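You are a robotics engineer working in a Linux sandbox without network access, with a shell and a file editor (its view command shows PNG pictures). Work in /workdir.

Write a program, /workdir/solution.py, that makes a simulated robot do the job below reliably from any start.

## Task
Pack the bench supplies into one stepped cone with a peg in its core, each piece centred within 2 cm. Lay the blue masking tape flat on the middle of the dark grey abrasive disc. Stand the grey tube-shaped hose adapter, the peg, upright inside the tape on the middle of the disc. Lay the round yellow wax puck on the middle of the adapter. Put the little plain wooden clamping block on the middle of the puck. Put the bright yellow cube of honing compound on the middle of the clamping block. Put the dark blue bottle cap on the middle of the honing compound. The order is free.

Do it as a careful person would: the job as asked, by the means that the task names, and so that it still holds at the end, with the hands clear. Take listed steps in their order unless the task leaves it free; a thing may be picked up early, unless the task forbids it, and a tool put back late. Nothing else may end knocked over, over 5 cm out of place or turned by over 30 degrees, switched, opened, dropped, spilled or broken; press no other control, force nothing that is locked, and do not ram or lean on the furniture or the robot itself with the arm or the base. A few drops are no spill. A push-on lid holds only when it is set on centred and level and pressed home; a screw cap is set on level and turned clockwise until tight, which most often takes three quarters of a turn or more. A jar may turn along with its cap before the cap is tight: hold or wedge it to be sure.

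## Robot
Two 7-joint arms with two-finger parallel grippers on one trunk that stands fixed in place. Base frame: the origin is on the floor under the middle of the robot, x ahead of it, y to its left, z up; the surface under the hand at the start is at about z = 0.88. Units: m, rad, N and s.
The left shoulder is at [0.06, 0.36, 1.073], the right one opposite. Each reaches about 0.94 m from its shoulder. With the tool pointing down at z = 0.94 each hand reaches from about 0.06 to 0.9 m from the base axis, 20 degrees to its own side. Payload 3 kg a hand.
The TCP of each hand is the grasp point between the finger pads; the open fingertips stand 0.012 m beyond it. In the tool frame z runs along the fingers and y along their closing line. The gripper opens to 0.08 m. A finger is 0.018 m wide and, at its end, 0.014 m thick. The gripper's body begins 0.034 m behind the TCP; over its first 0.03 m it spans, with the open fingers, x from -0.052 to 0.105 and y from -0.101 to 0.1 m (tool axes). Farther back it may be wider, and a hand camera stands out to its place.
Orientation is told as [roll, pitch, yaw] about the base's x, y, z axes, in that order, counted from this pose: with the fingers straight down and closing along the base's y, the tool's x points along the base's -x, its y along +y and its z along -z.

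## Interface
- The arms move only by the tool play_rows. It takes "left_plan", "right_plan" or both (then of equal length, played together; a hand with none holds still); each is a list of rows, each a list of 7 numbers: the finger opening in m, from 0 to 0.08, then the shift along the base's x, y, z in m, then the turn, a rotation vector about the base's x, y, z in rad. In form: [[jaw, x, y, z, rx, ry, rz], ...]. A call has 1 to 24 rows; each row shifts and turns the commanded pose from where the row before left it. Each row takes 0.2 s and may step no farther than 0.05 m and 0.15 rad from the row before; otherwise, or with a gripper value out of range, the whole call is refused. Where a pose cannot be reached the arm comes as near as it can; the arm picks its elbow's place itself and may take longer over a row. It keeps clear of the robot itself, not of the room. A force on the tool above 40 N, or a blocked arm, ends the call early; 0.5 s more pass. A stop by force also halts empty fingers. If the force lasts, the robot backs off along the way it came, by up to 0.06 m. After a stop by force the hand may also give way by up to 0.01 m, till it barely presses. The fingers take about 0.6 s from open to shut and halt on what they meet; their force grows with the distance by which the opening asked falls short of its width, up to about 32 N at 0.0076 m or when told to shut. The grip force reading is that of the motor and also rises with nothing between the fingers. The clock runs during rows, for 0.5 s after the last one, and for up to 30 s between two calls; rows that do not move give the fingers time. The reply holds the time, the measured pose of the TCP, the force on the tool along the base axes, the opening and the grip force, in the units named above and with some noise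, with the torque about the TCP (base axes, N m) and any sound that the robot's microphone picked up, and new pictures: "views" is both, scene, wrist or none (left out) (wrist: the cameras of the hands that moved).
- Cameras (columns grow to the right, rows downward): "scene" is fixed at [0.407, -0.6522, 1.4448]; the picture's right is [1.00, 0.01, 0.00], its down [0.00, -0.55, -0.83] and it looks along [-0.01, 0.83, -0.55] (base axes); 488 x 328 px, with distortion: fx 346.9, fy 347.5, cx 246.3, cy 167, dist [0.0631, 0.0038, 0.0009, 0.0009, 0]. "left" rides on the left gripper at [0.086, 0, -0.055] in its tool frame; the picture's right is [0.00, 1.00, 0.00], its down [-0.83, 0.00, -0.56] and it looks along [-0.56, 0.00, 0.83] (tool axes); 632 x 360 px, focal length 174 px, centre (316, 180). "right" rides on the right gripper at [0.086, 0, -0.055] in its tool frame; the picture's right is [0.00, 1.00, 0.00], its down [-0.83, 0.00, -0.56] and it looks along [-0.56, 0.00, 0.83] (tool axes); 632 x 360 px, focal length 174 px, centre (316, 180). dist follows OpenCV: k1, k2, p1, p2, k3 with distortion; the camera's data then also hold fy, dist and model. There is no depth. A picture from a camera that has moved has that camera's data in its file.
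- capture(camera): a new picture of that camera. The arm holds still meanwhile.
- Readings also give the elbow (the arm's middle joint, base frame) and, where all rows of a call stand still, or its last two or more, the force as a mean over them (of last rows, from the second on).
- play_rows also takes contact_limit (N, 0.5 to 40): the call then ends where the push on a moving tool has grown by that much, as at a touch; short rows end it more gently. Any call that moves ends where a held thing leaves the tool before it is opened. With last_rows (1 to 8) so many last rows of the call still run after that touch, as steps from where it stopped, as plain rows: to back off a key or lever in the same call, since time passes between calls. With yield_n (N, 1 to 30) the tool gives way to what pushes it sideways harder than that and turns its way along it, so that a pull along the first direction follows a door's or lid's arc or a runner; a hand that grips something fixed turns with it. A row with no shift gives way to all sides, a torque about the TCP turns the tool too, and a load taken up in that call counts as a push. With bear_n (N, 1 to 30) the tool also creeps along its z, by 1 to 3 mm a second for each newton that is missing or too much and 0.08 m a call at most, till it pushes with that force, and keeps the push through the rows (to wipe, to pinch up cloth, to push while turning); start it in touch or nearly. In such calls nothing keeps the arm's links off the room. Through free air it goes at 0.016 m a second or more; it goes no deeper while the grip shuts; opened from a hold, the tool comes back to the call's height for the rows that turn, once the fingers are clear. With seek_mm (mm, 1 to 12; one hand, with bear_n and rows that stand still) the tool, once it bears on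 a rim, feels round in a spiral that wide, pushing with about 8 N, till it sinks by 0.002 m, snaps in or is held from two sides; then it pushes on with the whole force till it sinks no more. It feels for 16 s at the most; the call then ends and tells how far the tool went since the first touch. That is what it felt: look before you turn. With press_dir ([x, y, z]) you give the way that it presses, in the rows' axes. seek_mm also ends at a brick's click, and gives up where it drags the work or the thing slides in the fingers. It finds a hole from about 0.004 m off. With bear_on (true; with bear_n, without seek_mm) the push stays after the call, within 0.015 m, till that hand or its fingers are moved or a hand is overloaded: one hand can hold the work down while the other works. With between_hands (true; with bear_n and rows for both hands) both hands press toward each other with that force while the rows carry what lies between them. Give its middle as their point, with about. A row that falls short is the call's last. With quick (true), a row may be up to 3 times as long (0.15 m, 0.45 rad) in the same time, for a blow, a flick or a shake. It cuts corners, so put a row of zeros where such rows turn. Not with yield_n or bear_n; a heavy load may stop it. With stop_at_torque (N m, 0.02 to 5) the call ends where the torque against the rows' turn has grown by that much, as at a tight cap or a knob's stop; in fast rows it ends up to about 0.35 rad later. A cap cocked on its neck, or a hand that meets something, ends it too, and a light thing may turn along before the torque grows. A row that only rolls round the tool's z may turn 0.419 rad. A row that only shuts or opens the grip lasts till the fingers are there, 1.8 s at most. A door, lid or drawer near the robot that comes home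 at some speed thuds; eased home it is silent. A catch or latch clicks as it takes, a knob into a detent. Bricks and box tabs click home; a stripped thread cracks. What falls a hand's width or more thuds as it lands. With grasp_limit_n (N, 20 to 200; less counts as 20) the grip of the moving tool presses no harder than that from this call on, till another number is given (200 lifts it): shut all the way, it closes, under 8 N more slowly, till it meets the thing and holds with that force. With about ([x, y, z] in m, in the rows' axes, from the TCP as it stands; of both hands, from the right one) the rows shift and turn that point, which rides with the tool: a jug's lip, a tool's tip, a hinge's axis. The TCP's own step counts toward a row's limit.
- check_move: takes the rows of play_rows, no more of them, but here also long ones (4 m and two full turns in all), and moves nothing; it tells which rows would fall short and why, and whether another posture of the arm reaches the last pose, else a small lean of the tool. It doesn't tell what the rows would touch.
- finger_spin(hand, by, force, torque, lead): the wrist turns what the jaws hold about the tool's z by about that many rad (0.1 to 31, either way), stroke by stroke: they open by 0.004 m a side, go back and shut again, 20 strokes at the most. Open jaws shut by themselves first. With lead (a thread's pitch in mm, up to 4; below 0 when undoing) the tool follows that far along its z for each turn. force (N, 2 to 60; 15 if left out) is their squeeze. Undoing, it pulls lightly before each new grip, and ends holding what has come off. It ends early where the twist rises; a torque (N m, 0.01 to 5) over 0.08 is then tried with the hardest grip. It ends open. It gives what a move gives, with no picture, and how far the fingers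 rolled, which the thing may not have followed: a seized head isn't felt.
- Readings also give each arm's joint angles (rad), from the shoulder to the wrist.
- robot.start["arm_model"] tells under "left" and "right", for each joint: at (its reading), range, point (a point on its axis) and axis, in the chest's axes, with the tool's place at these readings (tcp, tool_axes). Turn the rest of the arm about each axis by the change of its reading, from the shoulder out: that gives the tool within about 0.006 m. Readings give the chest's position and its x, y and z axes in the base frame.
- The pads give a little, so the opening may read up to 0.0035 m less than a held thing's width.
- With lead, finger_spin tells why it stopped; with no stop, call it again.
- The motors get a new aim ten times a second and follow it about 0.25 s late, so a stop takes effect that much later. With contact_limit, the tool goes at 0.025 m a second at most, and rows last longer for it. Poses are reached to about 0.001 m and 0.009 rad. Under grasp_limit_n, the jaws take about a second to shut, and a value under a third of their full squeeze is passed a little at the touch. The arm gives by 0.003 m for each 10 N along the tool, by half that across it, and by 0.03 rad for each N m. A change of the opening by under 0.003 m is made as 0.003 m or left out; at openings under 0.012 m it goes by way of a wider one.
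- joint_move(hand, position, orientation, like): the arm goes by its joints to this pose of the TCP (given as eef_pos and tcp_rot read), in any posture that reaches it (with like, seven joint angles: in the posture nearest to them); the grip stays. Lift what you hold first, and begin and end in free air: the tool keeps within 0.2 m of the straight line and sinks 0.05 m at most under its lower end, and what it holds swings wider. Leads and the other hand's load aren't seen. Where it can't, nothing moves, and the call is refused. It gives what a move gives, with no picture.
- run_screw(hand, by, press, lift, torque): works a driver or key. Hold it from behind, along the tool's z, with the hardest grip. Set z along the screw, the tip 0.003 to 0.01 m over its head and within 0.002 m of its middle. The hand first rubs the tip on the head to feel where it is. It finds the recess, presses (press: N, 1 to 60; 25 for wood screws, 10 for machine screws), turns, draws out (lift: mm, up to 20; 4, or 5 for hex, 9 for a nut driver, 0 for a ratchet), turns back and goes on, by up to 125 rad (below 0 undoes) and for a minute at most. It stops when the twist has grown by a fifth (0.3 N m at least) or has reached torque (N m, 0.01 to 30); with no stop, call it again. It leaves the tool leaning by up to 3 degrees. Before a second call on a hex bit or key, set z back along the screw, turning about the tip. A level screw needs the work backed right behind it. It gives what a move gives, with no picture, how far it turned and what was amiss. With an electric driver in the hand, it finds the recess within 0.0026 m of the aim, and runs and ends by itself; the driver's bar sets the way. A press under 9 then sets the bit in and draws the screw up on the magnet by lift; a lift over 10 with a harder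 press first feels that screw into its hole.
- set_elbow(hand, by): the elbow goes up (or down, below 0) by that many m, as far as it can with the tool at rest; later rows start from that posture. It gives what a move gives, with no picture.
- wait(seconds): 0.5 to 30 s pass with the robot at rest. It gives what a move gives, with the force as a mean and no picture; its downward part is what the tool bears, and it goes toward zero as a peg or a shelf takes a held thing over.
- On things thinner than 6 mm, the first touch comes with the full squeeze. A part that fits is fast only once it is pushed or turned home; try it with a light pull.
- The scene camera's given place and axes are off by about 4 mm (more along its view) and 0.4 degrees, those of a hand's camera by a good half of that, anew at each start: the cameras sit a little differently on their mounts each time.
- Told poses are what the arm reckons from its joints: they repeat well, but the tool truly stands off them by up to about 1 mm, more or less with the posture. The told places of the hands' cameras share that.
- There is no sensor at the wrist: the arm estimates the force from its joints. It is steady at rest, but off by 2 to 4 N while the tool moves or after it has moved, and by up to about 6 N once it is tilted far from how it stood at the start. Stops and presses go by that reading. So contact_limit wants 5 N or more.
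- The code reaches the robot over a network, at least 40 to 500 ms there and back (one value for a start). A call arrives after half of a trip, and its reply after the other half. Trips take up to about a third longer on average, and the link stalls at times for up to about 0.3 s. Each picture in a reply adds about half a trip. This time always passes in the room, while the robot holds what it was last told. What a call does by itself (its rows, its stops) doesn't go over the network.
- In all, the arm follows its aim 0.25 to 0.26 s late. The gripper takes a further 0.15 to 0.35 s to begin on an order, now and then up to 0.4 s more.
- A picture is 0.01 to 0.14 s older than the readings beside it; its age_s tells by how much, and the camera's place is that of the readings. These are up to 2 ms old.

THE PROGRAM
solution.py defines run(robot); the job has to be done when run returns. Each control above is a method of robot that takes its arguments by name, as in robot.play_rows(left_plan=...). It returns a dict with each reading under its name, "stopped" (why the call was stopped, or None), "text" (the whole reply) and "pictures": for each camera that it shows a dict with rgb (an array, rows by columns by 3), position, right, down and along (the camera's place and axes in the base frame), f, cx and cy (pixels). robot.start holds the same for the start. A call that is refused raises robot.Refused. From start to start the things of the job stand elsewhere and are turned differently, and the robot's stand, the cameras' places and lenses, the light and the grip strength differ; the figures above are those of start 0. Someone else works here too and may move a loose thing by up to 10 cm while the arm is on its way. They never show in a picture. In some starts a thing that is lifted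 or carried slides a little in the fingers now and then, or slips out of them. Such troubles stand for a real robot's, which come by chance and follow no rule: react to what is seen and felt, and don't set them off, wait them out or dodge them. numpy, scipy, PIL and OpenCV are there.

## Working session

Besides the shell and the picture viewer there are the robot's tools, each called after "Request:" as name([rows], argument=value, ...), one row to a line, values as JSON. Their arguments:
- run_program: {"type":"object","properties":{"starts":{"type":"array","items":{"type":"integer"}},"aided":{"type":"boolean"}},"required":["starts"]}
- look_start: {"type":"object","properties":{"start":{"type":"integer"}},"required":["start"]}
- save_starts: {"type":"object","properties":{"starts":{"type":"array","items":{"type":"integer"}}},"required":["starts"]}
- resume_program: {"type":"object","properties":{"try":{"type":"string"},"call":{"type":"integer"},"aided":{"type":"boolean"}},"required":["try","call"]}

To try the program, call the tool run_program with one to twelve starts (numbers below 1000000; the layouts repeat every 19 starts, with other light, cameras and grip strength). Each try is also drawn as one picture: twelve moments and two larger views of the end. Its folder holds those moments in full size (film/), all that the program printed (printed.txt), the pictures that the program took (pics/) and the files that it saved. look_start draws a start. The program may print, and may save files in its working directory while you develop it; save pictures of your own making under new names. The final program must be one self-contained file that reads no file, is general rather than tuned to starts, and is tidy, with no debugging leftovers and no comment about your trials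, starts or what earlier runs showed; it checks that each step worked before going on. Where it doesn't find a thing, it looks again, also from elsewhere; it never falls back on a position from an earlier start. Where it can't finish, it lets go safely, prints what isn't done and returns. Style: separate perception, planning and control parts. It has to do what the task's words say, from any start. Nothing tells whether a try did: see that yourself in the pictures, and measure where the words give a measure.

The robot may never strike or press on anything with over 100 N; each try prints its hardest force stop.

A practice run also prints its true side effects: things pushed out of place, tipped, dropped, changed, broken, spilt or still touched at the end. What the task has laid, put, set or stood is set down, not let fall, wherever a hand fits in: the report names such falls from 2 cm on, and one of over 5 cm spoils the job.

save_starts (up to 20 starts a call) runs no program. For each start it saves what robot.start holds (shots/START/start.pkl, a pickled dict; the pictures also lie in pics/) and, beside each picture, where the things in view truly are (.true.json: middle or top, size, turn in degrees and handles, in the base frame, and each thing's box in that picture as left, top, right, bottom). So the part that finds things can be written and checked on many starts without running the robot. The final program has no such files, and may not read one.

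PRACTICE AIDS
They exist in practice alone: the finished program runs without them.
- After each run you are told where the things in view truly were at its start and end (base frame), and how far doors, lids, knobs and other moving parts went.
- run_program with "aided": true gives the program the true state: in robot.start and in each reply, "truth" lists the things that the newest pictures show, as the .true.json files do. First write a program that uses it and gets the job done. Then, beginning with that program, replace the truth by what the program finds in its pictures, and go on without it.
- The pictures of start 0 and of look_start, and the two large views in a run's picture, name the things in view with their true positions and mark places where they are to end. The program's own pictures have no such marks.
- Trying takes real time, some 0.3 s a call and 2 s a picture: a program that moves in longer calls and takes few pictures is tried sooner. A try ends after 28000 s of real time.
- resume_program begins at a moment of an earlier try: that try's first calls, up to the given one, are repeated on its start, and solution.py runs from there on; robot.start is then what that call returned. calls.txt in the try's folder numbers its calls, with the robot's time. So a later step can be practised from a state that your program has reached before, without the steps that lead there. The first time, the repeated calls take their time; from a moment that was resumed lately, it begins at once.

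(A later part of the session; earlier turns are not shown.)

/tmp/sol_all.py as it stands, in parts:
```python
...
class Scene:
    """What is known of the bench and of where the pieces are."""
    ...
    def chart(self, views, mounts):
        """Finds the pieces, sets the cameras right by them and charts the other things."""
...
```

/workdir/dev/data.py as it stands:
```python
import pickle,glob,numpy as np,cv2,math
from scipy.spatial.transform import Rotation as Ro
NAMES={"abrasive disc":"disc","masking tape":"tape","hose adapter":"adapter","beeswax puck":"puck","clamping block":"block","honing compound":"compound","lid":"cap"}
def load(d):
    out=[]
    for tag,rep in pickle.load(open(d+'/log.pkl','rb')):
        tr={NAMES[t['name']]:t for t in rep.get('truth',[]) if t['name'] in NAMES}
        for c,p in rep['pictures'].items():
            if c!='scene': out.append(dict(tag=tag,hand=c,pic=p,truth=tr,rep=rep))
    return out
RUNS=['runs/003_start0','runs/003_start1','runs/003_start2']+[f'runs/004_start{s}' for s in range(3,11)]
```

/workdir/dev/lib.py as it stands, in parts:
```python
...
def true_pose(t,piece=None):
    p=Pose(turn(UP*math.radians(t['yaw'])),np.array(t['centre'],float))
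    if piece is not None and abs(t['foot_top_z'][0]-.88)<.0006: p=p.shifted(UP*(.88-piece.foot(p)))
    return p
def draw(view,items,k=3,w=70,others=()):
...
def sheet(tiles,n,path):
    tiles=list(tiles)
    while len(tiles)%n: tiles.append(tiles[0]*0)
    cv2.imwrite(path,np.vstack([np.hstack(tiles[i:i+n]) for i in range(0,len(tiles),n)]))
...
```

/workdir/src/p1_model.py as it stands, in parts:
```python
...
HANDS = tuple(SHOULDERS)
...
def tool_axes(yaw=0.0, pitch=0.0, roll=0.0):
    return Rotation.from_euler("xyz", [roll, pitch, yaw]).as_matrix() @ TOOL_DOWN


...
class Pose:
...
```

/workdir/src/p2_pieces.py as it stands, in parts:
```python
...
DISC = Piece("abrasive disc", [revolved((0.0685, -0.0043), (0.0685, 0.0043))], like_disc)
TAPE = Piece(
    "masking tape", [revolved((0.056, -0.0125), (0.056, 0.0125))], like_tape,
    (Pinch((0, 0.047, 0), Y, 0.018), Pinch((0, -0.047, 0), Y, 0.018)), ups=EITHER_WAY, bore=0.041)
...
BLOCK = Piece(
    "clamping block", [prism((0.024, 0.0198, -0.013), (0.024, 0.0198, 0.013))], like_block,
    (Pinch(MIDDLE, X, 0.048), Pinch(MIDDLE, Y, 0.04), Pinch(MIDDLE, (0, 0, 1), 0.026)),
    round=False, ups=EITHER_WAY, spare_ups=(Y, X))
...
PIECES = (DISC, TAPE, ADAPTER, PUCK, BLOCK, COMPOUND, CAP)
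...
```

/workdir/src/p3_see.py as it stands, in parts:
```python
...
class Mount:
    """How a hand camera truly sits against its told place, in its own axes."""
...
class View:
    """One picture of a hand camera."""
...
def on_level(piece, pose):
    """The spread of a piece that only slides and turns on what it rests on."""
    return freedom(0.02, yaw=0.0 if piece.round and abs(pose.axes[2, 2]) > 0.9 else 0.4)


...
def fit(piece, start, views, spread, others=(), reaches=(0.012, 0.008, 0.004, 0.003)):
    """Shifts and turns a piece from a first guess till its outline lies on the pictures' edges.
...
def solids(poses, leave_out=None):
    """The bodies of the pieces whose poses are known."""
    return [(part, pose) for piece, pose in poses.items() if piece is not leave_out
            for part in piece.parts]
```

```bash
cd /workdir && ls runs | tail -20; ls runs/006_start18; grep -v '^\s*$' runs/006_start18/printed.txt | cut -c1-220 | awk 'NR>150 && NR<420'
```

```text
002_start0
003_start0
003_start1
003_start2
003_start3
004_start10
004_start3
004_start4
004_start5
004_start6
004_start7
004_start8
004_start9
005_start0
006_start10
006_start17
006_start18
006_start3
006_start4
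006_start6
calls.txt
film
film.png
log.pkl
pics
printed.txt
solution.py
   #113 check every row is in reach
Taking the honing compound to the stack.
   #114 t182.0 follow<travel<take r n21 [0.5178, -0.4875, 1.0149] [-0.002, 0.728, 2.061] F [-0.4, 3.6, 1.0] o 0.0585  
   #115 t183.2 set_jaw<take<transfer r n1 [0.5179, -0.4874, 1.015] [-0.003, 0.728, 2.06] F [-0.3, 3.9, 1.1] o 0.0545  
      confirm honing compound True [ 0.5335 -0.5135  0.893 ] q0.99
   #117 t185.0 follow<take<transfer r n6 [0.5186, -0.4868, 0.9273] [-0.003, 0.73, 2.068] F [1.3, 2.0, 2.6] o 0.0545  
      confirm honing compound True [ 0.5337 -0.5135  0.893 ] q0.94
   #119 t187.3 follow<take<transfer r n8 [0.5289, -0.5064, 0.9029] [-0.003, 0.728, 2.068] F [-0.6, 3.1, 2.1] o 0.0545  
   #120 t188.5 set_jaw<take<transfer r n1 [0.5291, -0.5067, 0.9025] [-0.003, 0.728, 2.068] F [-0.7, 2.4, 1.4] o 0.0355  
      confirm honing compound True [ 0.5334 -0.5131  0.893 ] q0.98
   #122 t191.3 follow<carry<deliver r n10 [0.5081, -0.3529, 0.9383] [-0.003, 0.728, 2.068] F [1.3, 1.7, 0.6] o 0.0355  
      truth honing compound [0.512, -0.359, 0.929] 28.0 0 [0.916, 0.942]
   #124 t193.5 follow<carry<deliver r n7 [0.4977, -0.2763, 1.0312] [-0.004, 0.726, 2.063] F [2.6, 1.0, 0.5] o 0.0355  
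      truth honing compound [0.501, -0.283, 1.022] 28.0 0 [1.009, 1.035]
   #126 t196.1 follow<carry<deliver r n9 [0.4794, -0.142, 1.0689] [-0.003, 0.728, 2.063] F [1.2, 1.3, 1.5] o 0.0355  
      truth honing compound [0.483, -0.148, 1.06] 28.0 0 [1.047, 1.073]
      confirm abrasive disc True [ 0.4872 -0.1475  0.8843] q0.68
      confirm wax puck True [ 0.4837 -0.1477  0.9896] q1.00
   #128 t197.9 follow<lower<deliver r n5 [0.4807, -0.1415, 1.0542] [-0.003, 0.728, 2.063] F [1.2, 2.6, 1.4] o 0.0355  
      truth honing compound [0.484, -0.148, 1.045] 28.0 0 [1.032, 1.058]
   #129 t200.3 follow<lower<deliver r n13 [0.4808, -0.1415, 1.0494] [-0.005, 0.728, 2.063] F [2.3, 3.1, 3.8] o 0.0355 stopped in row 8 (right hand): the force on the tool changed by as muc 
      truth honing compound [0.484, -0.148, 1.04] 28.0 0 [1.027, 1.053]
   #130 t201.3 set_jaw<withdraw<deliver r n1 [0.4808, -0.1415, 1.0494] [-0.005, 0.728, 2.063] F [2.2, 3.1, 3.2] o 0.0545  
   #131 t203.1 follow<withdraw<deliver r n6 [0.4692, -0.1221, 1.1046] [-0.006, 0.726, 2.063] F [1.5, 1.2, 1.2] o 0.0545  
      confirm abrasive disc False [ 0.4872 -0.1475  0.8843] q0.49
      confirm masking tape False [ 0.4854 -0.1461  0.9011] q0.07
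      confirm wax puck True [ 0.4835 -0.1474  0.9896] q1.00
      confirm clamping block False [ 0.4834 -0.1484  1.0136] q0.18
      confirm honing compound True [ 0.4855 -0.1484  1.0396] q1.00
      confirm bottle cap True [ 0.53   -0.4033  0.888 ] q1.00
Searching for the abrasive disc.
   #133 t208.4 follow<travel<rest r n23 [0.3003, -0.6192, 1.219] [0.005, 0.002, -0.005] F [-1.7, 0.4, 0.9] o 0.0545  
   #134 t211.1 follow<travel<look_from l n7 [0.419, 0.4715, 1.2036] [0.004, 0.246, 0.0] F [0.1, 0.7, 1.5] o 0.08  
   #136 t213.6 follow<travel<look_from l n8 [0.64, 0.4511, 1.1763] [0.002, 0.445, 0.003] F [-1.0, 0.9, 1.5] o 0.08  
   #138 t217.6 follow<travel<look_from l n16 [0.7185, 0.282, 1.1356] [0.0, 0.004, -1.501] F [-0.8, 1.1, 1.2] o 0.08  
   #140 t220.6 follow<travel<look_from l n8 [0.4996, 0.2504, 1.129] [0.0, 0.002, -1.499] F [-0.3, 1.9, 0.8] o 0.08  
   #142 t224.2 follow<travel<look_from l n15 [0.4191, 0.0998, 1.1716] [0.002, 0.244, 0.002] F [-1.0, 0.4, 0.2] o 0.08  
   #144 t226.4 follow<travel<look_from l n7 [0.6184, 0.0991, 1.1617] [-0.002, 0.447, -0.01] F [-1.2, 0.3, 1.6] o 0.08  
   #146 t230.0 follow<travel<look_from l n15 [0.7198, 0.1509, 1.1325] [0.0, -0.003, 1.304] F [0.3, 0.8, 1.5] o 0.08  
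   #148 t232.3 follow<travel<look_from l n8 [0.4991, 0.2008, 1.1267] [-0.003, -0.002, 1.301] F [0.2, 0.1, 1.4] o 0.08  
   #150 t235.9 follow<travel<rest l n15 [0.2986, 0.6206, 1.221] [-0.004, -0.007, -0.005] F [0.0, -0.1, 1.2] o 0.08  
   #151 t237.9 follow<travel<look_from r n7 [0.4195, -0.4693, 1.2026] [0.0, 0.251, -0.007] F [-2.0, -0.6, -0.1] o 0.0545  
   #153 t240.2 follow<travel<look_from r n8 [0.6394, -0.4485, 1.1768] [0.0, 0.445, -0.004] F [-2.2, -0.6, 0.4] o 0.0545  
   #155 t244.1 follow<travel<look_from r n16 [0.7195, -0.2794, 1.1355] [-0.002, 0.0, 1.501] F [0.6, -1.3, 1.0] o 0.0545  
   #157 t246.3 follow<travel<look_from r n8 [0.4999, -0.2491, 1.1283] [-0.003, -0.002, 1.498] F [0.4, 0.6, 0.6] o 0.0545  
   #159 t250.0 follow<travel<look_from r n15 [0.4196, -0.0995, 1.1703] [-0.004, 0.245, -0.003] F [-1.5, -0.4, -1.8] o 0.0545  
   #161 t252.1 follow<travel<look_from r n7 [0.6189, -0.0998, 1.1608] [0.002, 0.447, -0.007] F [-3.1, 0.6, -1.9] o 0.0545  
   #163 t255.7 follow<travel<look_from r n15 [0.7192, -0.1499, 1.1311] [-0.004, -0.003, -1.302] F [-0.8, 1.1, -2.6] o 0.0545  
   #165 t258.0 follow<travel<look_from r n8 [0.4994, -0.1993, 1.1257] [0.0, -0.002, -1.298] F [-2.1, 2.0, -0.8] o 0.0545  
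      confirm hose adapter True [ 0.4857 -0.1449  0.9336] q0.43
      confirm wax puck True [ 0.4828 -0.1469  0.9896] q0.92
      confirm honing compound True [ 0.4858 -0.1485  1.0396] q0.98
      confirm bottle cap True [ 0.5297 -0.4032  0.888 ] q0.25
      find_fallen abrasive disc q0.86 (array([ 0.4863, -0.1462,  0.8843]), array([0., 0., 1.]))
      find_fallen masking tape q0.98 (array([ 0.4856, -0.1461,  0.9013]), array([-0.02, -0.01,  1.  ]))
      find_fallen clamping block q0.50 (array([ 0.5992, -0.5265,  0.893 ]), array([0., 0., 1.]))
   #167 t271.4 follow<travel<rest r n15 [0.3003, -0.6193, 1.2201] [-0.002, 0.0, -0.004] F [-1.0, 0.1, -1.8] o 0.0545  
   #168 check every row is in reach
Taking the honing compound aside.
   #169 t277.6 follow<travel<take l n24 [0.4853, -0.1477, 1.1658] [0.002, -0.005, -1.058] F [-1.2, 0.3, 1.6] o 0.08  
   #170 t278.8 set_jaw<take<transfer l n1 [0.4849, -0.147, 1.1667] [0.002, -0.005, -1.058] F [-0.9, 1.2, 1.6] o 0.054  
      confirm honing compound True [ 0.4853 -0.1476  1.0396] q1.00
   #172 t280.8 follow<take<transfer l n6 [0.4847, -0.1457, 1.0846] [0.0, -0.004, -1.075] F [-1.1, 0.4, 0.6] o 0.054  
      confirm honing compound True [ 0.4855 -0.1479  1.0396] q1.00
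   #174 t283.4 follow<take<transfer l n10 [0.4854, -0.1466, 1.0427] [0.002, -0.004, -1.098] F [-0.5, 0.8, 1.9] o 0.054  
   #175 t285.1 set_jaw<take<transfer l n1 [0.4855, -0.1465, 1.0428] [0.002, -0.004, -1.098] F [-0.6, 0.8, 2.0] o 0.0355  
      confirm honing compound True [ 0.4868 -0.1477  1.0396] q0.90
   #177 t287.3 follow<carry<deliver l n14 [0.4537, -0.0659, 1.0277] [-0.003, -0.019, -1.086] F [0.8, 0.1, 0.0] o 0.0355 stopped in row 8 (left hand): the force on the tool passed its limit a 
      truth masking tape [0.487, -0.147, 0.901] -79.0 0 [0.889, 0.914]
      truth hose adapter [0.482, -0.137, 0.935] -141.0 59 [0.874, 0.997]
      truth beeswax puck [0.436, -0.041, 0.918] -123.0 104 [0.869, 0.966]
      truth clamping block [0.437, 0.038, 0.935] 0.0 143 [0.909, 0.96]
      truth honing compound [0.454, -0.067, 1.027] 28.0 21 [1.007, 1.046]
      truth beeswax puck [0.434, -0.036, 0.918] -110.0 113 [0.87, 0.965]
      truth clamping block [0.439, 0.061, 0.906] -8.0 162 [0.887, 0.925]
   #179 t290.1 follow<carry<deliver l n10 [0.4146, 0.0305, 0.9179] [0.0, -0.01, -1.058] F [0.8, -1.4, 21.1] o 0.0357  
      truth beeswax puck [0.416, -0.001, 0.899] -89.0 165 [0.876, 0.923]
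      truth clamping block [0.442, 0.122, 0.893] 29.0 180 [0.88, 0.906]
      truth honing compound [0.415, 0.029, 0.918] 30.0 18 [0.899, 0.937]
The honing compound has slid in the fingers.
   #181 t290.9 follow<carry<deliver l n2 [0.4147, 0.0305, 0.9167] [0.002, -0.005, -1.058] F [-1.9, 0.3, 2.5] o 0.0355 stopped in row 1 (left hand): the force on the tool passed its limit a 
      truth beeswax puck [0.418, -0.004, 0.891] -88.0 180 [0.88, 0.902]
   #183 t291.9 follow<carry<deliver l n2 [0.415, 0.0307, 0.916] [-0.003, 0.045, -1.059] F [-2.4, 1.4, 22.7] o 0.0355  
   #185 t293.0 follow<carry<deliver l n2 [0.416, 0.0316, 0.916] [-0.005, 0.047, -1.06] F [0.5, 2.2, 6.1] o 0.0355 stopped in row 2 (left hand): the force on the tool passed its limit a 
   #187 t294.1 follow<carry<deliver l n2 [0.4158, 0.0318, 0.9155] [0.002, 0.052, -1.061] F [0.6, 5.4, 27.5] o 0.0355  
   #189 t295.1 follow<carry<deliver l n2 [0.4157, 0.0319, 0.9156] [0.0, 0.052, -1.063] F [-0.9, 1.6, 7.6] o 0.0355 stopped in row 2 (left hand): the force on the tool passed its limit a 
   #191 t296.2 follow<carry<deliver l n2 [0.4159, 0.0321, 0.9152] [-0.004, 0.052, -1.063] F [-4.4, 6.0, 29.4] o 0.0355  
   #193 t297.2 follow<carry<deliver l n2 [0.416, 0.0323, 0.9149] [-0.005, 0.051, -1.063] F [-0.3, 1.1, 7.1] o 0.0355 stopped in row 2 (left hand): the force on the tool passed its limit a 
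   #195 t298.3 follow<carry<deliver l n2 [0.4163, 0.032, 0.9147] [-0.005, 0.056, -1.065] F [-2.4, 6.2, 28.8] o 0.0355  
   #197 t299.3 follow<carry<deliver l n2 [0.4159, 0.0318, 0.9143] [-0.005, 0.052, -1.066] F [-2.3, 0.9, 8.6] o 0.0355 stopped in row 2 (left hand): the force on the tool passed its limit a 
   #199 t300.4 follow<carry<deliver l n2 [0.4159, 0.0318, 0.9143] [-0.005, 0.056, -1.063] F [-2.4, 6.3, 27.2] o 0.0355  
   #201 t301.4 follow<carry<deliver l n2 [0.4158, 0.0318, 0.9144] [-0.007, 0.056, -1.063] F [0.0, -0.1, 8.1] o 0.0355 stopped in row 2 (left hand): the force on the tool passed its limit a 
   #203 t302.5 follow<carry<deliver l n2 [0.4158, 0.0318, 0.9144] [-0.003, 0.052, -1.065] F [-0.8, 3.6, 30.2] o 0.0355  
   #205 t303.5 follow<carry<deliver l n2 [0.4159, 0.0316, 0.9145] [-0.002, 0.052, -1.065] F [-0.6, 0.9, 8.1] o 0.0355 stopped in row 2 (left hand): the force on the tool passed its limit a 
   #207 t304.6 follow<carry<deliver l n2 [0.4158, 0.0317, 0.9144] [-0.002, 0.052, -1.061] F [-2.1, 4.9, 31.6] o 0.0355  
   #209 t305.6 follow<carry<deliver l n2 [0.4157, 0.0314, 0.9145] [-0.002, 0.052, -1.061] F [0.0, 0.5, 7.6] o 0.0355 stopped in row 2 (left hand): the force on the tool passed its limit a 
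   #211 t306.7 follow<carry<deliver l n2 [0.4157, 0.0314, 0.9144] [-0.002, 0.056, -1.061] F [-0.4, 5.2, 30.5] o 0.0355  
   #213 t307.7 follow<carry<deliver l n2 [0.4167, 0.0317, 0.9146] [-0.003, 0.056, -1.061] F [-0.8, 0.1, 8.9] o 0.0355 stopped in row 2 (left hand): the force on the tool passed its limit a 
   #215 t308.8 follow<carry<deliver l n2 [0.4167, 0.0317, 0.9146] [-0.002, 0.052, -1.061] F [4.1, 5.2, 29.9] o 0.0355  
   #217 t309.8 follow<carry<deliver l n2 [0.4169, 0.0316, 0.9147] [-0.002, 0.052, -1.061] F [-1.2, 0.6, 7.8] o 0.0355 stopped in row 2 (left hand): the force on the tool passed its limit a 
   #219 t310.9 follow<carry<deliver l n2 [0.4169, 0.0316, 0.9146] [-0.005, 0.056, -1.061] F [0.6, 3.9, 30.5] o 0.0355  
   #221 t312.0 follow<carry<deliver l n2 [0.4174, 0.0319, 0.9146] [-0.007, 0.056, -1.061] F [-2.3, 0.9, 10.1] o 0.0355 stopped in row 2 (left hand): the force on the tool passed its limit a 
   #223 t313.0 follow<carry<deliver l n2 [0.4173, 0.0319, 0.9146] [-0.002, 0.052, -1.059] F [2.3, 5.5, 29.0] o 0.0355  
   #225 t314.2 follow<carry<deliver l n6 [0.4172, 0.0318, 0.9146] [-0.004, 0.054, -1.061] F [-3.4, 0.1, 6.9] o 0.0355 stopped in row 2 (left hand): the force on the tool passed its limit a 
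   #227 t315.6 follow<carry<deliver l n6 [0.419, 0.0479, 0.9143] [-0.009, 0.047, -1.063] F [0.9, -0.3, 6.8] o 0.0355 stopped in row 4 (left hand): the force on the tool passed its limit a 
      truth beeswax puck [0.414, 0.01, 0.891] -89.0 180 [0.88, 0.902]
      truth honing compound [0.419, 0.047, 0.916] 29.0 14 [0.898, 0.934]
   #229 t317.7 follow<carry<deliver l n6 [0.4208, 0.1276, 0.9144] [-0.007, 0.043, -1.063] F [-0.1, -8.5, 27.5] o 0.0355  
      truth beeswax puck [0.416, 0.089, 0.891] -89.0 180 [0.88, 0.902]
      truth clamping block [0.443, 0.173, 0.893] 28.0 180 [0.88, 0.906]
      truth honing compound [0.421, 0.127, 0.916] 29.0 14 [0.898, 0.934]
   #231 t318.7 follow<carry<deliver l n2 [0.422, 0.1284, 0.9145] [-0.009, 0.047, -1.065] F [-2.7, 2.1, 7.9] o 0.0355 stopped in row 2 (left hand): the force on the tool passed its limit a 
      truth clamping block [0.444, 0.175, 0.893] 31.0 180 [0.88, 0.906]
   #233 t319.8 follow<carry<deliver l n2 [0.4215, 0.1288, 0.9145] [-0.003, 0.045, -1.056] F [4.0, -2.3, 30.0] o 0.0355  
   #235 t320.8 follow<carry<deliver l n2 [0.4225, 0.1294, 0.9149] [-0.012, 0.045, -1.058] F [0.1, 1.5, -0.6] o 0.0355 stopped in row 2 (left hand): the force on the tool passed its limit a 
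   #237 t321.9 follow<carry<deliver l n2 [0.4223, 0.1296, 0.9144] [-0.002, 0.04, -1.058] F [6.1, -2.1, 28.2] o 0.0355  
   #239 t322.9 follow<carry<deliver l n2 [0.4221, 0.1298, 0.9144] [-0.002, 0.043, -1.058] F [-0.4, 0.7, 7.0] o 0.0355 stopped in row 2 (left hand): the force on the tool passed its limit a 
      truth beeswax puck [0.413, 0.09, 0.891] -89.0 180 [0.88, 0.902]
   #241 t324.0 follow<carry<deliver l n2 [0.422, 0.1298, 0.9144] [-0.005, 0.045, -1.059] F [2.9, -1.1, 26.7] o 0.0355  
   #243 t325.1 follow<carry<deliver l n2 [0.4232, 0.1302, 0.9144] [-0.009, 0.045, -1.059] F [-0.6, 0.8, 7.6] o 0.0355 stopped in row 2 (left hand): the force on the tool passed its limit a 
   #245 t326.1 follow<carry<deliver l n2 [0.4231, 0.1302, 0.9143] [-0.007, 0.044, -1.059] F [7.0, 1.2, 26.6] o 0.0355  
   #247 t327.2 follow<carry<deliver l n2 [0.4234, 0.1303, 0.9143] [-0.011, 0.044, -1.059] F [-1.3, 0.8, 8.0] o 0.0355 stopped in row 2 (left hand): the force on the tool passed its limit a 
      truth beeswax puck [0.41, 0.09, 0.891] -89.0 180 [0.88, 0.902]
   #249 t328.8 follow<carry<deliver l n7 [0.4228, 0.1588, 0.9142] [-0.016, 0.033, -1.063] F [2.2, 2.3, 6.9] o 0.0355 stopped in row 5 (left hand): the force on the tool passed its limit a 
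      truth beeswax puck [0.41, 0.119, 0.891] -90.0 180 [0.88, 0.902]
      truth clamping block [0.445, 0.206, 0.893] 28.0 180 [0.88, 0.906]
      truth honing compound [0.423, 0.158, 0.916] 29.0 14 [0.897, 0.934]
   #251 t330.6 follow<carry<deliver l n5 [0.4151, 0.2266, 0.914] [-0.016, 0.042, -1.058] F [-0.3, -10.6, 26.1] o 0.0355  
      truth beeswax puck [0.402, 0.186, 0.891] -90.0 180 [0.88, 0.902]
      truth clamping block [0.439, 0.273, 0.893] 25.0 180 [0.88, 0.906]
      truth honing compound [0.416, 0.226, 0.916] 29.0 14 [0.897, 0.934]
   #253 t331.7 follow<carry<deliver l n2 [0.4163, 0.2274, 0.914] [-0.017, 0.044, -1.06] F [-0.6, -0.3, 6.8] o 0.0355 stopped in row 2 (left hand): the force on the tool passed its limit a 
      truth clamping block [0.44, 0.275, 0.893] 26.0 180 [0.88, 0.906]
   #255 t332.8 follow<carry<deliver l n2 [0.4162, 0.2274, 0.9141] [-0.011, 0.044, -1.058] F [1.1, -8.0, 28.9] o 0.0355  
   #257 t333.8 follow<carry<deliver l n2 [0.4172, 0.2279, 0.9144] [-0.011, 0.044, -1.058] F [-0.4, -0.2, 6.0] o 0.0355 stopped in row 2 (left hand): the force on the tool passed its limit a 
   #259 t334.9 follow<carry<deliver l n2 [0.4171, 0.228, 0.9143] [-0.011, 0.044, -1.058] F [5.2, -6.8, 24.5] o 0.0355  
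   #261 t335.9 follow<carry<deliver l n2 [0.4179, 0.2291, 0.9142] [-0.012, 0.047, -1.058] F [-0.1, -0.7, 6.2] o 0.0355 stopped in row 2 (left hand): the force on the tool passed its limit a 
      truth beeswax puck [0.4, 0.19, 0.891] -90.0 180 [0.88, 0.902]
   #263 t337.0 follow<carry<deliver l n2 [0.4177, 0.2291, 0.9144] [0.0, 0.049, -1.056] F [9.0, -3.2, 26.5] o 0.0355  
   #265 t338.1 follow<carry<deliver l n2 [0.4187, 0.2297, 0.9145] [-0.002, 0.051, -1.056] F [0.9, 1.0, 7.2] o 0.0355 stopped in row 2 (left hand): the force on the tool passed its limit a 
      truth beeswax puck [0.398, 0.19, 0.891] -91.0 180 [0.88, 0.902]
      truth clamping block [0.442, 0.277, 0.893] 29.0 180 [0.88, 0.906]
   #267 t339.1 follow<carry<deliver l n2 [0.4184, 0.2298, 0.9144] [-0.002, 0.047, -1.054] F [11.2, 0.1, 28.5] o 0.0355  
   #269 t340.1 follow<carry<deliver l n2 [0.419, 0.2301, 0.9144] [-0.005, 0.049, -1.054] F [-0.9, 0.0, 7.6] o 0.0355 stopped in row 2 (left hand): the force on the tool passed its limit a 
      truth beeswax puck [0.395, 0.19, 0.891] -91.0 180 [0.88, 0.902]
   #271 t341.2 follow<carry<deliver l n2 [0.4183, 0.2301, 0.9145] [-0.003, 0.042, -1.05] F [9.6, -0.3, 26.6] o 0.0355  
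   #273 t342.3 follow<abandon<transfer l n24 [0.4182, 0.2301, 0.9146] [-0.003, 0.042, -1.05] F [0.0, 0.4, 6.4] o 0.0355 stopped in row 2 (left hand): the force on the tool changed by as much 
      truth beeswax puck [0.393, 0.19, 0.891] -91.0 180 [0.88, 0.902]
   #274 t343.9 set_jaw<withdraw<abandon l n1 [0.4184, 0.2301, 0.9146] [-0.003, 0.042, -1.052] F [0.5, -0.1, 5.9] o 0.0535  
      truth beeswax puck [0.387, 0.186, 0.891] -89.0 180 [0.88, 0.902]
      truth clamping block [0.444, 0.28, 0.893] 31.0 180 [0.88, 0.906]
      truth honing compound [0.421, 0.23, 0.902] 40.0 43 [0.88, 0.924]
   #275 t345.8 follow<withdraw<abandon l n7 [0.4195, 0.2288, 0.9874] [-0.003, 0.042, -1.05] F [0.3, 0.4, 0.4] o 0.0535  
   #276 t349.0 follow<travel<look_from l n12 [0.4417, 0.0629, 1.1102] [-0.003, 0.0, -2.248] F [-0.1, 1.3, 1.0] o 0.0535  
   #278 t352.2 follow<travel<look_from l n13 [0.3875, 0.0588, 1.1102] [-0.002, 0.002, -0.744] F [0.6, 1.5, 1.1] o 0.0535  
   #280 t355.6 follow<travel<look_from l n13 [0.3873, 0.0055, 1.1099] [0.002, 0.004, 0.757] F [-0.1, 1.0, 2.2] o 0.0535  
   #282 t359.1 follow<travel<look_from l n13 [0.4404, 0.0018, 1.1103] [-0.005, 0.002, 2.204] F [-1.0, 0.8, 1.7] o 0.0535  ['left hand out of reach, approached as far as the arm can']
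Looking from where the hand is: the left hand did not reach its place.
      confirm abrasive disc True [ 0.486  -0.1454  0.8843] q0.91
      confirm masking tape False [ 0.4856 -0.1461  0.9013] q0.47
      confirm hose adapter False [ 0.4857 -0.1449  0.9336] q0.27
      confirm wax puck False [ 0.4828 -0.1469  0.9896] q0.00
      find_fallen masking tape q0.02 (array([ 0.6803, -0.0503,  0.8925]), array([0., 0., 1.]))
      find_fallen hose adapter q0.08 (array([ 0.5535, -0.6587,  0.925 ]), array([0., 0., 1.]))
      find_fallen wax puck q0.97 (array([0.3872, 0.1865, 0.891 ]), array([0., 0., 1.]))
      find_fallen clamping block q0.88 (array([0.4433, 0.2795, 0.893 ]), array([0., 0., 1.]))
      find_fallen honing compound q0.99 (array([0.4217, 0.2312, 0.901 ]), array([-0.71, -0.  ,  0.7 ]))
Setback: the honing compound did not get to its goal.
Searching for the masking tape.
   #284 t376.7 follow<travel<look_from l n20 [0.4191, 0.47, 1.1695] [0.004, 0.25, -0.009] F [-0.9, 1.0, 0.8] o 0.0535  
   #286 t379.8 follow<travel<look_from l n8 [0.6377, 0.4495, 1.1559] [0.002, 0.447, -0.007] F [-0.7, -0.8, 0.1] o 0.0535  
   #288 t383.8 follow<travel<look_from l n16 [0.7173, 0.2797, 1.1286] [0.007, -0.005, -1.501] F [-1.0, 0.8, 1.0] o 0.0535  
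   #290 t386.9 follow<travel<look_from l n8 [0.4985, 0.2496, 1.124] [0.005, -0.003, -1.501] F [0.9, 1.9, 1.0] o 0.0535  
   #292 t391.3 follow<travel<look_from l n15 [0.4186, 0.1002, 1.1687] [0.005, 0.246, 0.0] F [0.6, -0.2, 0.6] o 0.0535  
   #294 t393.6 follow<travel<look_from l n7 [0.6182, 0.1, 1.1583] [0.002, 0.448, 0.0] F [-1.5, 0.5, 1.8] o 0.0535  
   #296 t397.2 follow<travel<look_from l n15 [0.7178, 0.1503, 1.1295] [0.009, 0.002, 1.298] F [-0.2, 1.3, 0.2] o 0.0535  
   #298 t399.5 follow<travel<look_from l n8 [0.4974, 0.1999, 1.1256] [-0.002, -0.006, 1.297] F [-0.6, 0.9, 0.1] o 0.0535  
   #300 t403.2 follow<travel<rest l n15 [0.2968, 0.6201, 1.2182] [0.002, 0.0, -0.005] F [-0.5, -0.1, 1.3] o 0.0535  
   #301 t405.9 follow<travel<look_from r n7 [0.4195, -0.4706, 1.204] [-0.003, 0.25, -0.005] F [-1.2, -0.5, 0.0] o 0.0545  
   #303 t408.2 follow<travel<look_from r n8 [0.6387, -0.4495, 1.1786] [-0.003, 0.448, -0.005] F [-4.4, 0.3, 1.4] o 0.0545  
   #305 t412.1 follow<travel<look_from r n16 [0.7185, -0.2806, 1.1359] [0.0, 0.003, 1.496] F [-2.4, 0.2, 0.0] o 0.0545  
   #307 t414.4 follow<travel<look_from r n8 [0.4991, -0.2504, 1.1287] [-0.002, 0.002, 1.496] F [0.3, 0.7, -1.4] o 0.0545  
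   #309 t418.0 follow<travel<look_from r n15 [0.4188, -0.1, 1.1723] [-0.003, 0.251, -0.003] F [-0.9, -0.5, -1.2] o 0.0545  
   #311 t420.1 follow<travel<look_from r n7 [0.618, -0.1005, 1.1623] [0.0, 0.445, -0.002] F [-3.5, -0.8, 0.0] o 0.0545  
   #313 t424.5 follow<travel<look_from r n15 [0.718, -0.1506, 1.1327] [-0.005, 0.002, -1.304] F [0.0, 0.3, 0.2] o 0.0545  
   #315 t427.6 follow<travel<look_from r n8 [0.4989, -0.1998, 1.1277] [-0.007, 0.002, -1.304] F [0.4, 0.5, 0.8] o 0.0545  
      confirm abrasive disc False [ 0.486  -0.1454  0.8843] q0.56
      confirm wax puck True [0.3866 0.1857 0.891 ] q0.99
      confirm clamping block True [0.4435 0.2801 0.893 ] q0.99
      confirm honing compound True [0.4206 0.23   0.901 ] q1.00
      confirm bottle cap True [ 0.5297 -0.4033  0.888 ] q0.28
      find_fallen abrasive disc q0.56 (array([ 0.4864, -0.1467,  0.8843]), array([0., 0., 1.]))
      find_fallen masking tape q0.49 (array([ 0.4875, -0.1477,  0.902 ]), array([-0.03,  0.01,  1.  ]))
      find_fallen hose adapter q0.88 (array([ 0.4829, -0.1378,  0.9353]), array([ 0.84, -0.15,  0.52]))
Searching for the abrasive disc.
   #317 t441.7 follow<travel<rest r n15 [0.2985, -0.6196, 1.2211] [0.0, 0.0, -0.002] F [-1.4, 0.8, 1.2] o 0.0545  
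   #318 t443.7 follow<travel<look_from l n7 [0.4173, 0.4703, 1.2025] [0.005, 0.252, 0.0] F [-0.2, 1.5, 0.9] o 0.0535  
   #320 t446.0 follow<travel<look_from l n8 [0.6385, 0.4495, 1.1757] [0.005, 0.441, 0.0] F [-0.6, 1.7, 0.7] o 0.0535  
   #322 t449.9 follow<travel<look_from l n16 [0.7169, 0.28, 1.1352] [0.005, 0.002, -1.501] F [-0.9, 0.5, 2.2] o 0.0535  
   #324 t452.2 follow<travel<look_from l n8 [0.4973, 0.2508, 1.1276] [0.007, 0.0, -1.498] F [-0.6, 1.2, 2.0] o 0.0535  
   #326 t455.8 follow<travel<look_from l n15 [0.4175, 0.1006, 1.1699] [0.003, 0.244, 0.002] F [-0.8, 0.6, 0.2] o 0.0535  
   #328 t458.1 follow<travel<look_from l n7 [0.6172, 0.1001, 1.1599] [0.0, 0.447, -0.007] F [-0.8, 0.4, 0.1] o 0.0535  
   #330 t462.5 follow<travel<look_from l n15 [0.7168, 0.1505, 1.1312] [0.005, -0.004, 1.295] F [0.1, 1.8, 1.6] o 0.0535  
   #332 t464.9 follow<travel<look_from l n8 [0.4963, 0.2, 1.1268] [0.004, -0.004, 1.295] F [1.3, 2.7, 0.9] o 0.0535  
   #334 t468.8 follow<travel<rest l n15 [0.2957, 0.6199, 1.2198] [0.004, -0.009, 0.002] F [0.6, 2.1, 1.6] o 0.0535  
Setback: the left hand did not reach its place.
Searching for the abrasive disc.
   #335 t470.8 follow<travel<look_from l n7 [0.4209, 0.4702, 1.2038] [0.001, 0.257, -0.004] F [0.1, 0.3, 1.1] o 0.0535  
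   #337 t473.0 follow<travel<look_from l n8 [0.6402, 0.4502, 1.177] [-0.002, 0.452, 0.0] F [-0.5, 0.8, 1.0] o 0.0535  
   #339 t476.9 follow<travel<look_from l n16 [0.7202, 0.2804, 1.1361] [-0.002, 0.004, -1.508] F [-0.3, 1.4, 1.2] o 0.0535  
   #341 t479.2 follow<travel<look_from l n8 [0.4996, 0.2505, 1.1297] [0.002, 0.004, -1.505] F [0.5, 0.4, 1.4] o 0.0535  
   #343 t483.6 follow<travel<look_from l n15 [0.4197, 0.1001, 1.1717] [0.0, 0.255, -0.005] F [-0.8, 1.2, 0.9] o 0.0535  
   #345 t486.0 follow<travel<look_from l n7 [0.6192, 0.1006, 1.1607] [0.002, 0.452, -0.003] F [-1.6, 0.5, 1.4] o 0.0535  
   #347 t489.6 follow<travel<look_from l n15 [0.7191, 0.1517, 1.1315] [0.002, 0.002, 1.302] F [0.2, 1.4, 1.3] o 0.0535  
   #349 t491.9 follow<travel<look_from l n8 [0.4999, 0.2012, 1.1274] [-0.004, 0.002, 1.3] F [-0.1, 1.4, 0.8] o 0.0535  
   #351 t495.9 follow<travel<rest l n15 [0.2991, 0.6216, 1.2203] [-0.002, 0.0, -0.002] F [0.0, 1.8, 2.0] o 0.0535  
   #352 t498.6 follow<travel<look_from r n7 [0.4174, -0.4711, 1.2042] [-0.003, 0.251, -0.004] F [-0.4, -0.1, -2.3] o 0.0545  
   #354 t501.6 follow<travel<look_from r n8 [0.6376, -0.4503, 1.1782] [-0.005, 0.449, -0.002] F [-0.9, -0.9, -1.7] o 0.0545  
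   #356 t506.4 follow<travel<look_from r n17 [0.7177, -0.28, 1.1353] [-0.002, 0.005, 1.494] F [-0.7, -0.1, -0.4] o 0.0545  
   #358 t508.7 follow<travel<look_from r n8 [0.498, -0.2505, 1.1285] [-0.003, 0.005, 1.494] F [0.9, 1.1, -1.2] o 0.0545  
   #360 t512.4 follow<travel<look_from r n15 [0.4186, -0.0998, 1.1715] [-0.007, 0.25, -0.008] F [-1.0, -0.2, 0.3] o 0.0545  
   #362 t514.6 follow<travel<look_from r n7 [0.6183, -0.0999, 1.1607] [-0.009, 0.45, 0.0] F [-1.0, -1.4, -1.2] o 0.0545  
   #364 t518.2 follow<travel<look_from r n15 [0.7172, -0.1505, 1.1324] [-0.002, -0.002, -1.309] F [-0.8, 0.4, 1.3] o 0.0545  
   #366 t520.5 follow<travel<look_from r n8 [0.4978, -0.2008, 1.1264] [0.002, -0.002, -1.306] F [-2.2, 0.0, 0.8] o 0.0545  
      confirm hose adapter True [ 0.4827 -0.1372  0.9353] q0.68
      confirm wax puck True [0.387  0.1855 0.891 ] q1.00
      confirm clamping block True [0.4439 0.2798 0.893 ] q0.99
      confirm honing compound True [0.421  0.2298 0.901 ] q1.00
      confirm bottle cap True [ 0.5298 -0.4029  0.888 ] q0.30
      find_fallen abrasive disc q0.67 (array([ 0.4862, -0.1466,  0.8843]), array([0., 0., 1.]))
      find_fallen masking tape q0.95 (array([ 0.4873, -0.1478,  0.9022]), array([-0.04,  0.  ,  1.  ]))
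   #368 t530.4 follow<travel<rest r n15 [0.2974, -0.6208, 1.2207] [-0.003, -0.001, -0.005] F [-0.4, 0.9, -0.1] o 0.0545  
   #369 check every row is in reach
Taking the hose adapter aside.
   #370 t535.6 follow<travel<take l n22 [0.4568, -0.0803, 1.0936] [0.004, -0.73, -1.14] F [1.7, 2.5, 2.9] o 0.0535  
   #371 t536.8 set_jaw<take<transfer l n1 [0.4566, -0.0804, 1.0935] [0.004, -0.73, -1.138] F [1.0, 2.8, 2.8] o 0.0795  
      confirm hose adapter True [ 0.4816 -0.1351  0.9353] q0.98
   #373 t538.8 follow<take<transfer l n7 [0.4562, -0.0782, 0.9926] [0.005, -0.731, -1.155] F [-1.2, 2.5, 3.2] o 0.0795  
      confirm hose adapter True [ 0.4812 -0.1356  0.9353] q0.89
   #375 t542.1 follow<take<transfer l n13 [0.4723, -0.115, 0.9488] [0.005, -0.73, -1.173] F [0.9, 2.6, 2.8] o 0.0795  
   #376 t543.8 set_jaw<take<transfer l n1 [0.4723, -0.115, 0.9489] [0.005, -0.73, -1.173] F [0.9, 2.6, 2.8] o 0.0668  
      confirm hose adapter False [ 0.4812 -0.1356  0.9353] q0.51
   #378 t547.2 follow<carry<deliver l n13 [0.4297, 0.0371, 0.9691] [0.0, 0.299, -1.143] F [-0.2, 0.8, 0.4] o 0.0668  
      truth hose adapter [0.431, 0.037, 0.942] -128.0 2 [0.895, 0.988]
   #380 t548.8 follow<lower<deliver l n4 [0.4293, 0.037, 0.9579] [0.0, 0.297, -1.145] F [-0.8, 0.2, -0.1] o 0.0668  
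      truth hose adapter [0.43, 0.037, 0.93] -128.0 2 [0.884, 0.977]
   #381 t551.0 follow<lower<deliver l n13 [0.4298, 0.0366, 0.9532] [0.0, 0.297, -1.145] F [-1.3, -0.2, 1.8] o 0.0668 stopped in row 9 (left hand): the force on the tool changed by as much 
      truth hose adapter [0.43, 0.036, 0.926] -128.0 2 [0.88, 0.972]
   #382 t552.2 set_jaw<withdraw<deliver l n1 [0.4298, 0.0366, 0.9532] [0.0, 0.297, -1.145] F [-1.5, -0.1, 1.5] o 0.0798  
      truth hose adapter [0.431, 0.037, 0.925] -128.0 0 [0.88, 0.97]
   #383 t554.3 follow<withdraw<deliver l n8 [0.4365, 0.0215, 1.0383] [0.0, 0.295, -1.143] F [0.1, 1.3, 1.1] o 0.0798  
      confirm abrasive disc True [ 0.4859 -0.1459  0.8843] q0.99
      confirm masking tape True [ 0.4867 -0.1463  0.9022] q1.00
      confirm hose adapter True [0.4311 0.0361 0.925 ] q1.00
      confirm wax puck True [0.3867 0.1859 0.891 ] q0.97
   #385 t560.2 follow<travel<rest l n20 [0.3006, 0.6195, 1.2202] [0.0, 0.001, -0.006] F [-0.9, 1.5, 0.3] o 0.0798  
   #386 check every row is in reach
Taking the masking tape to the stack.
   #387 t563.9 follow<travel<take r n15 [0.4946, -0.1914, 1.076] [0.002, -0.001, 0.222] F [0.1, 0.0, -1.0] o 0.0545  
   #388 t565.0 set_jaw<take<transfer r n1 [0.4949, -0.1918, 1.0761] [0.002, -0.003, 0.222] F [-1.2, -0.4, 0.0] o 0.0365  
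      confirm masking tape True [ 0.4871 -0.1475  0.9022] q0.98
   #390 t567.3 follow<take<transfer r n8 [0.4953, -0.1935, 0.9481] [0.002, -0.001, 0.222] F [-0.6, 1.1, -0.1] o 0.0365  
      confirm masking tape True [ 0.4874 -0.1482  0.9022] q0.91
   #392 t570.0 follow<take<transfer r n10 [0.4955, -0.1937, 0.9053] [0.002, -0.003, 0.222] F [0.5, 1.3, -0.9] o 0.0365  
   #393 t571.1 set_jaw<take<transfer r n1 [0.4955, -0.1937, 0.9055] [0.003, -0.003, 0.222] F [0.1, 1.0, -0.7] o 0.0185  
      truth masking tape [0.485, -0.148, 0.901] -77.0 0 [0.889, 0.914]
      confirm masking tape True [ 0.4852 -0.1504  0.9022] q0.70
   #395 t572.3 follow<carry<deliver r n2 [0.4935, -0.1889, 0.9287] [-0.006, -0.045, 0.222] F [-0.2, -0.9, -1.2] o 0.0185  
      truth masking tape [0.484, -0.144, 0.924] -77.0 2 [0.909, 0.94]
```

```bash
cd /workdir && cat dev/lib.py dev/rep.py
```

```text
import sys,glob,time
sys.path.insert(0,'/workdir/dev')
from data import *
import types
def build(parts=None):
    src=''.join(open(f).read() for f in sorted(glob.glob('/workdir/src/p[0-9]*.py')))
    return src
sol=types.ModuleType('sol'); sys.modules['sol']=sol
open('/tmp/sol_all.py','w').write(build())
exec(compile(build(),'/tmp/sol_all.py','exec'),sol.__dict__)
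globals().update({k:v for k,v in sol.__dict__.items() if not k.startswith('__')})
KEY=dict(zip(['disc','tape','adapter','puck','block','compound','cap'],PIECES))
SHORT={v:k for k,v in KEY.items()}
def views_of(d):
    mounts={h:Mount() for h in HANDS}; out=[]
    for v in load(d):
        h=v['hand']; r=v['rep']; e=r[h+'_tcp_rot']
        w=View(v['pic'],mounts[h],Pose(tool_axes(e[2],e[1],e[0]),np.array(r[h+'_eef_pos'])),r[h+'_opening'])
        w.tag=v['tag']; w.hand=h; w.truth=v['truth']; out.append(w)
    return mounts,out
def true_pose(t,piece=None):
    p=Pose(turn(UP*math.radians(t['yaw'])),np.array(t['centre'],float))
    if piece is not None and abs(t['foot_top_z'][0]-.88)<.0006: p=p.shifted(UP*(.88-piece.foot(p)))
    return p
def draw(view,items,k=3,w=70,others=()):
    im=cv2.resize(np.clip(view.rgb[...,::-1],0,255).astype(np.uint8),None,fx=k,fy=k,interpolation=cv2.INTER_CUBIC)
    for piece,pose in items:
        e=find_edges(piece,pose,view,list(others),.004)
        if e is None: continue
        for a,b,wt in zip(view.project(pose.apply(e.points))[0],e.pixels,e.weights):
            cv2.circle(im,tuple(((a+.5)*k).astype(int)),1,(0,0,255),-1)
            if wt>.3: cv2.circle(im,tuple(((b+.5)*k).astype(int)),1,(0,255,0),-1)
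    if w is None: return im
    x,y=((np.clip(view.project(items[0][1].place)[0],0,view.size))*k).astype(int); W=w*k
    return cv2.copyMakeBorder(im,W,W,W,W,0)[y:y+2*W,x:x+2*W]
def sheet(tiles,n,path):
    tiles=list(tiles)
    while len(tiles)%n: tiles.append(tiles[0]*0)
    cv2.imwrite(path,np.vstack([np.hstack(tiles[i:i+n]) for i in range(0,len(tiles),n)]))
def calibrated(d):
    mounts,V=views_of(d); S=[v for v in V if v.tag=='survey']
    tr={}
    for v in S: tr.update(v.truth)
    poses={KEY[n]:true_pose(t,KEY[n]) for n,t in tr.items()}
    P=calibrate(list(mounts.values()),S,poses)
    return V,P,tr
import sys,glob,pickle,numpy as np,re
N=["abrasive disc","masking tape","hose adapter","beeswax puck","clamping block","honing compound","lid"]
for d in sorted(glob.glob(f'/workdir/runs/{sys.argv[1]}_start*'),key=lambda s:int(s.split('start')[-1])):
    L=[l.strip() for l in open(d+'/printed.txt') if l.strip() and not l.startswith('   ')]
    t=' '.join(L)
    t=re.sub(r'Taking the (\w+ )?(\w+) to the stack\.',r'>\2',t); t=re.sub(r'Taking the (\w+ )?(\w+) aside\.',r'<\2',t).replace('Setback: ','!')
    print(d.split('/')[-1],t)
```

```bash
cd /workdir && cat >> dev/lib.py <<'EOF'

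import pickle
TN=dict(zip(["abrasive disc","masking tape","hose adapter","beeswax puck","clamping block","honing compound","lid"],PIECES))
def log_views(d):
    """views of a new-format log, with .call, .where, .truth (latest known of each piece)"""
    log=pickle.load(open(f'/workdir/runs/{d}/log.pkl','rb'))
    mounts={h:Mount() for h in HANDS}; out=[]; truth={}; last={h:log[0][2] for h in HANDS}
    for i,(name,k,rep,where) in enumerate(log):
        for t in rep.get('truth') or []:
            if t['name'] in TN: truth[TN[t['name']]]=t
        for h in HANDS:
            if h+'_plan' in k and name=='play_rows': last[h]=rep
        if name=='capture':
            h=k['camera']; r=last[h]; e=r[h+'_tcp_rot']
            w=View(rep['pictures'][h],mounts[h],Pose(tool_axes(e[2],e[1],e[0]),np.array(r[h+'_eef_pos'])),r[h+'_opening'])
            w.call,w.where,w.hand,w.truth,w.opening=i,where,h,dict(truth),r[h+'_opening']; out.append(w)
    return mounts,out,log
EOF
cat > /tmp/u1.py <<'EOF'
import sys; sys.path.insert(0,'/workdir/dev')
from lib import *
mounts,V,log=log_views('006_start18')
sc=Scene(); sc.chart(V[:16],list(mounts.values()))
v=[w for w in V if w.call==132][0]
P={p:true_pose(t,p) for p,t in v.truth.items()}
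for p in P: print(p.name,P[p].place, v.truth[p]['yaw'])
tiles=[]
for p in (DISC,TAPE,BLOCK):
    s=fit(p,P[p],[v],on_level(p,P[p]),solids(P,p)); print(p.name,s.match,s.fill,s.share)
    tiles.append(draw(v,[(p,P[p])],k=4,w=60,others=solids(P,p)))
sheet(tiles,3,'/tmp/a.png')
EOF
python3 /tmp/u1.py
```

```text
masking tape [ 0.486 -0.145  0.901] -79.0
abrasive disc [ 0.486  -0.146   0.8843] 16.0
hose adapter [ 0.486 -0.145  0.934] -127.0
wax puck [ 0.483 -0.147  0.99 ] 142.0
clamping block [ 0.483 -0.147  1.014] 17.0
honing compound [ 0.485 -0.148  1.04 ] 28.0
bottle cap [ 0.53  -0.402  0.888] -90.0
abrasive disc 1.0 0.3672927916049957 1.0
masking tape 0.7120246514256796 0.20174060761928558 0.4098360655737705
clamping block 0.4990909146653682 0.23206882178783417 0.7288135593220338
```

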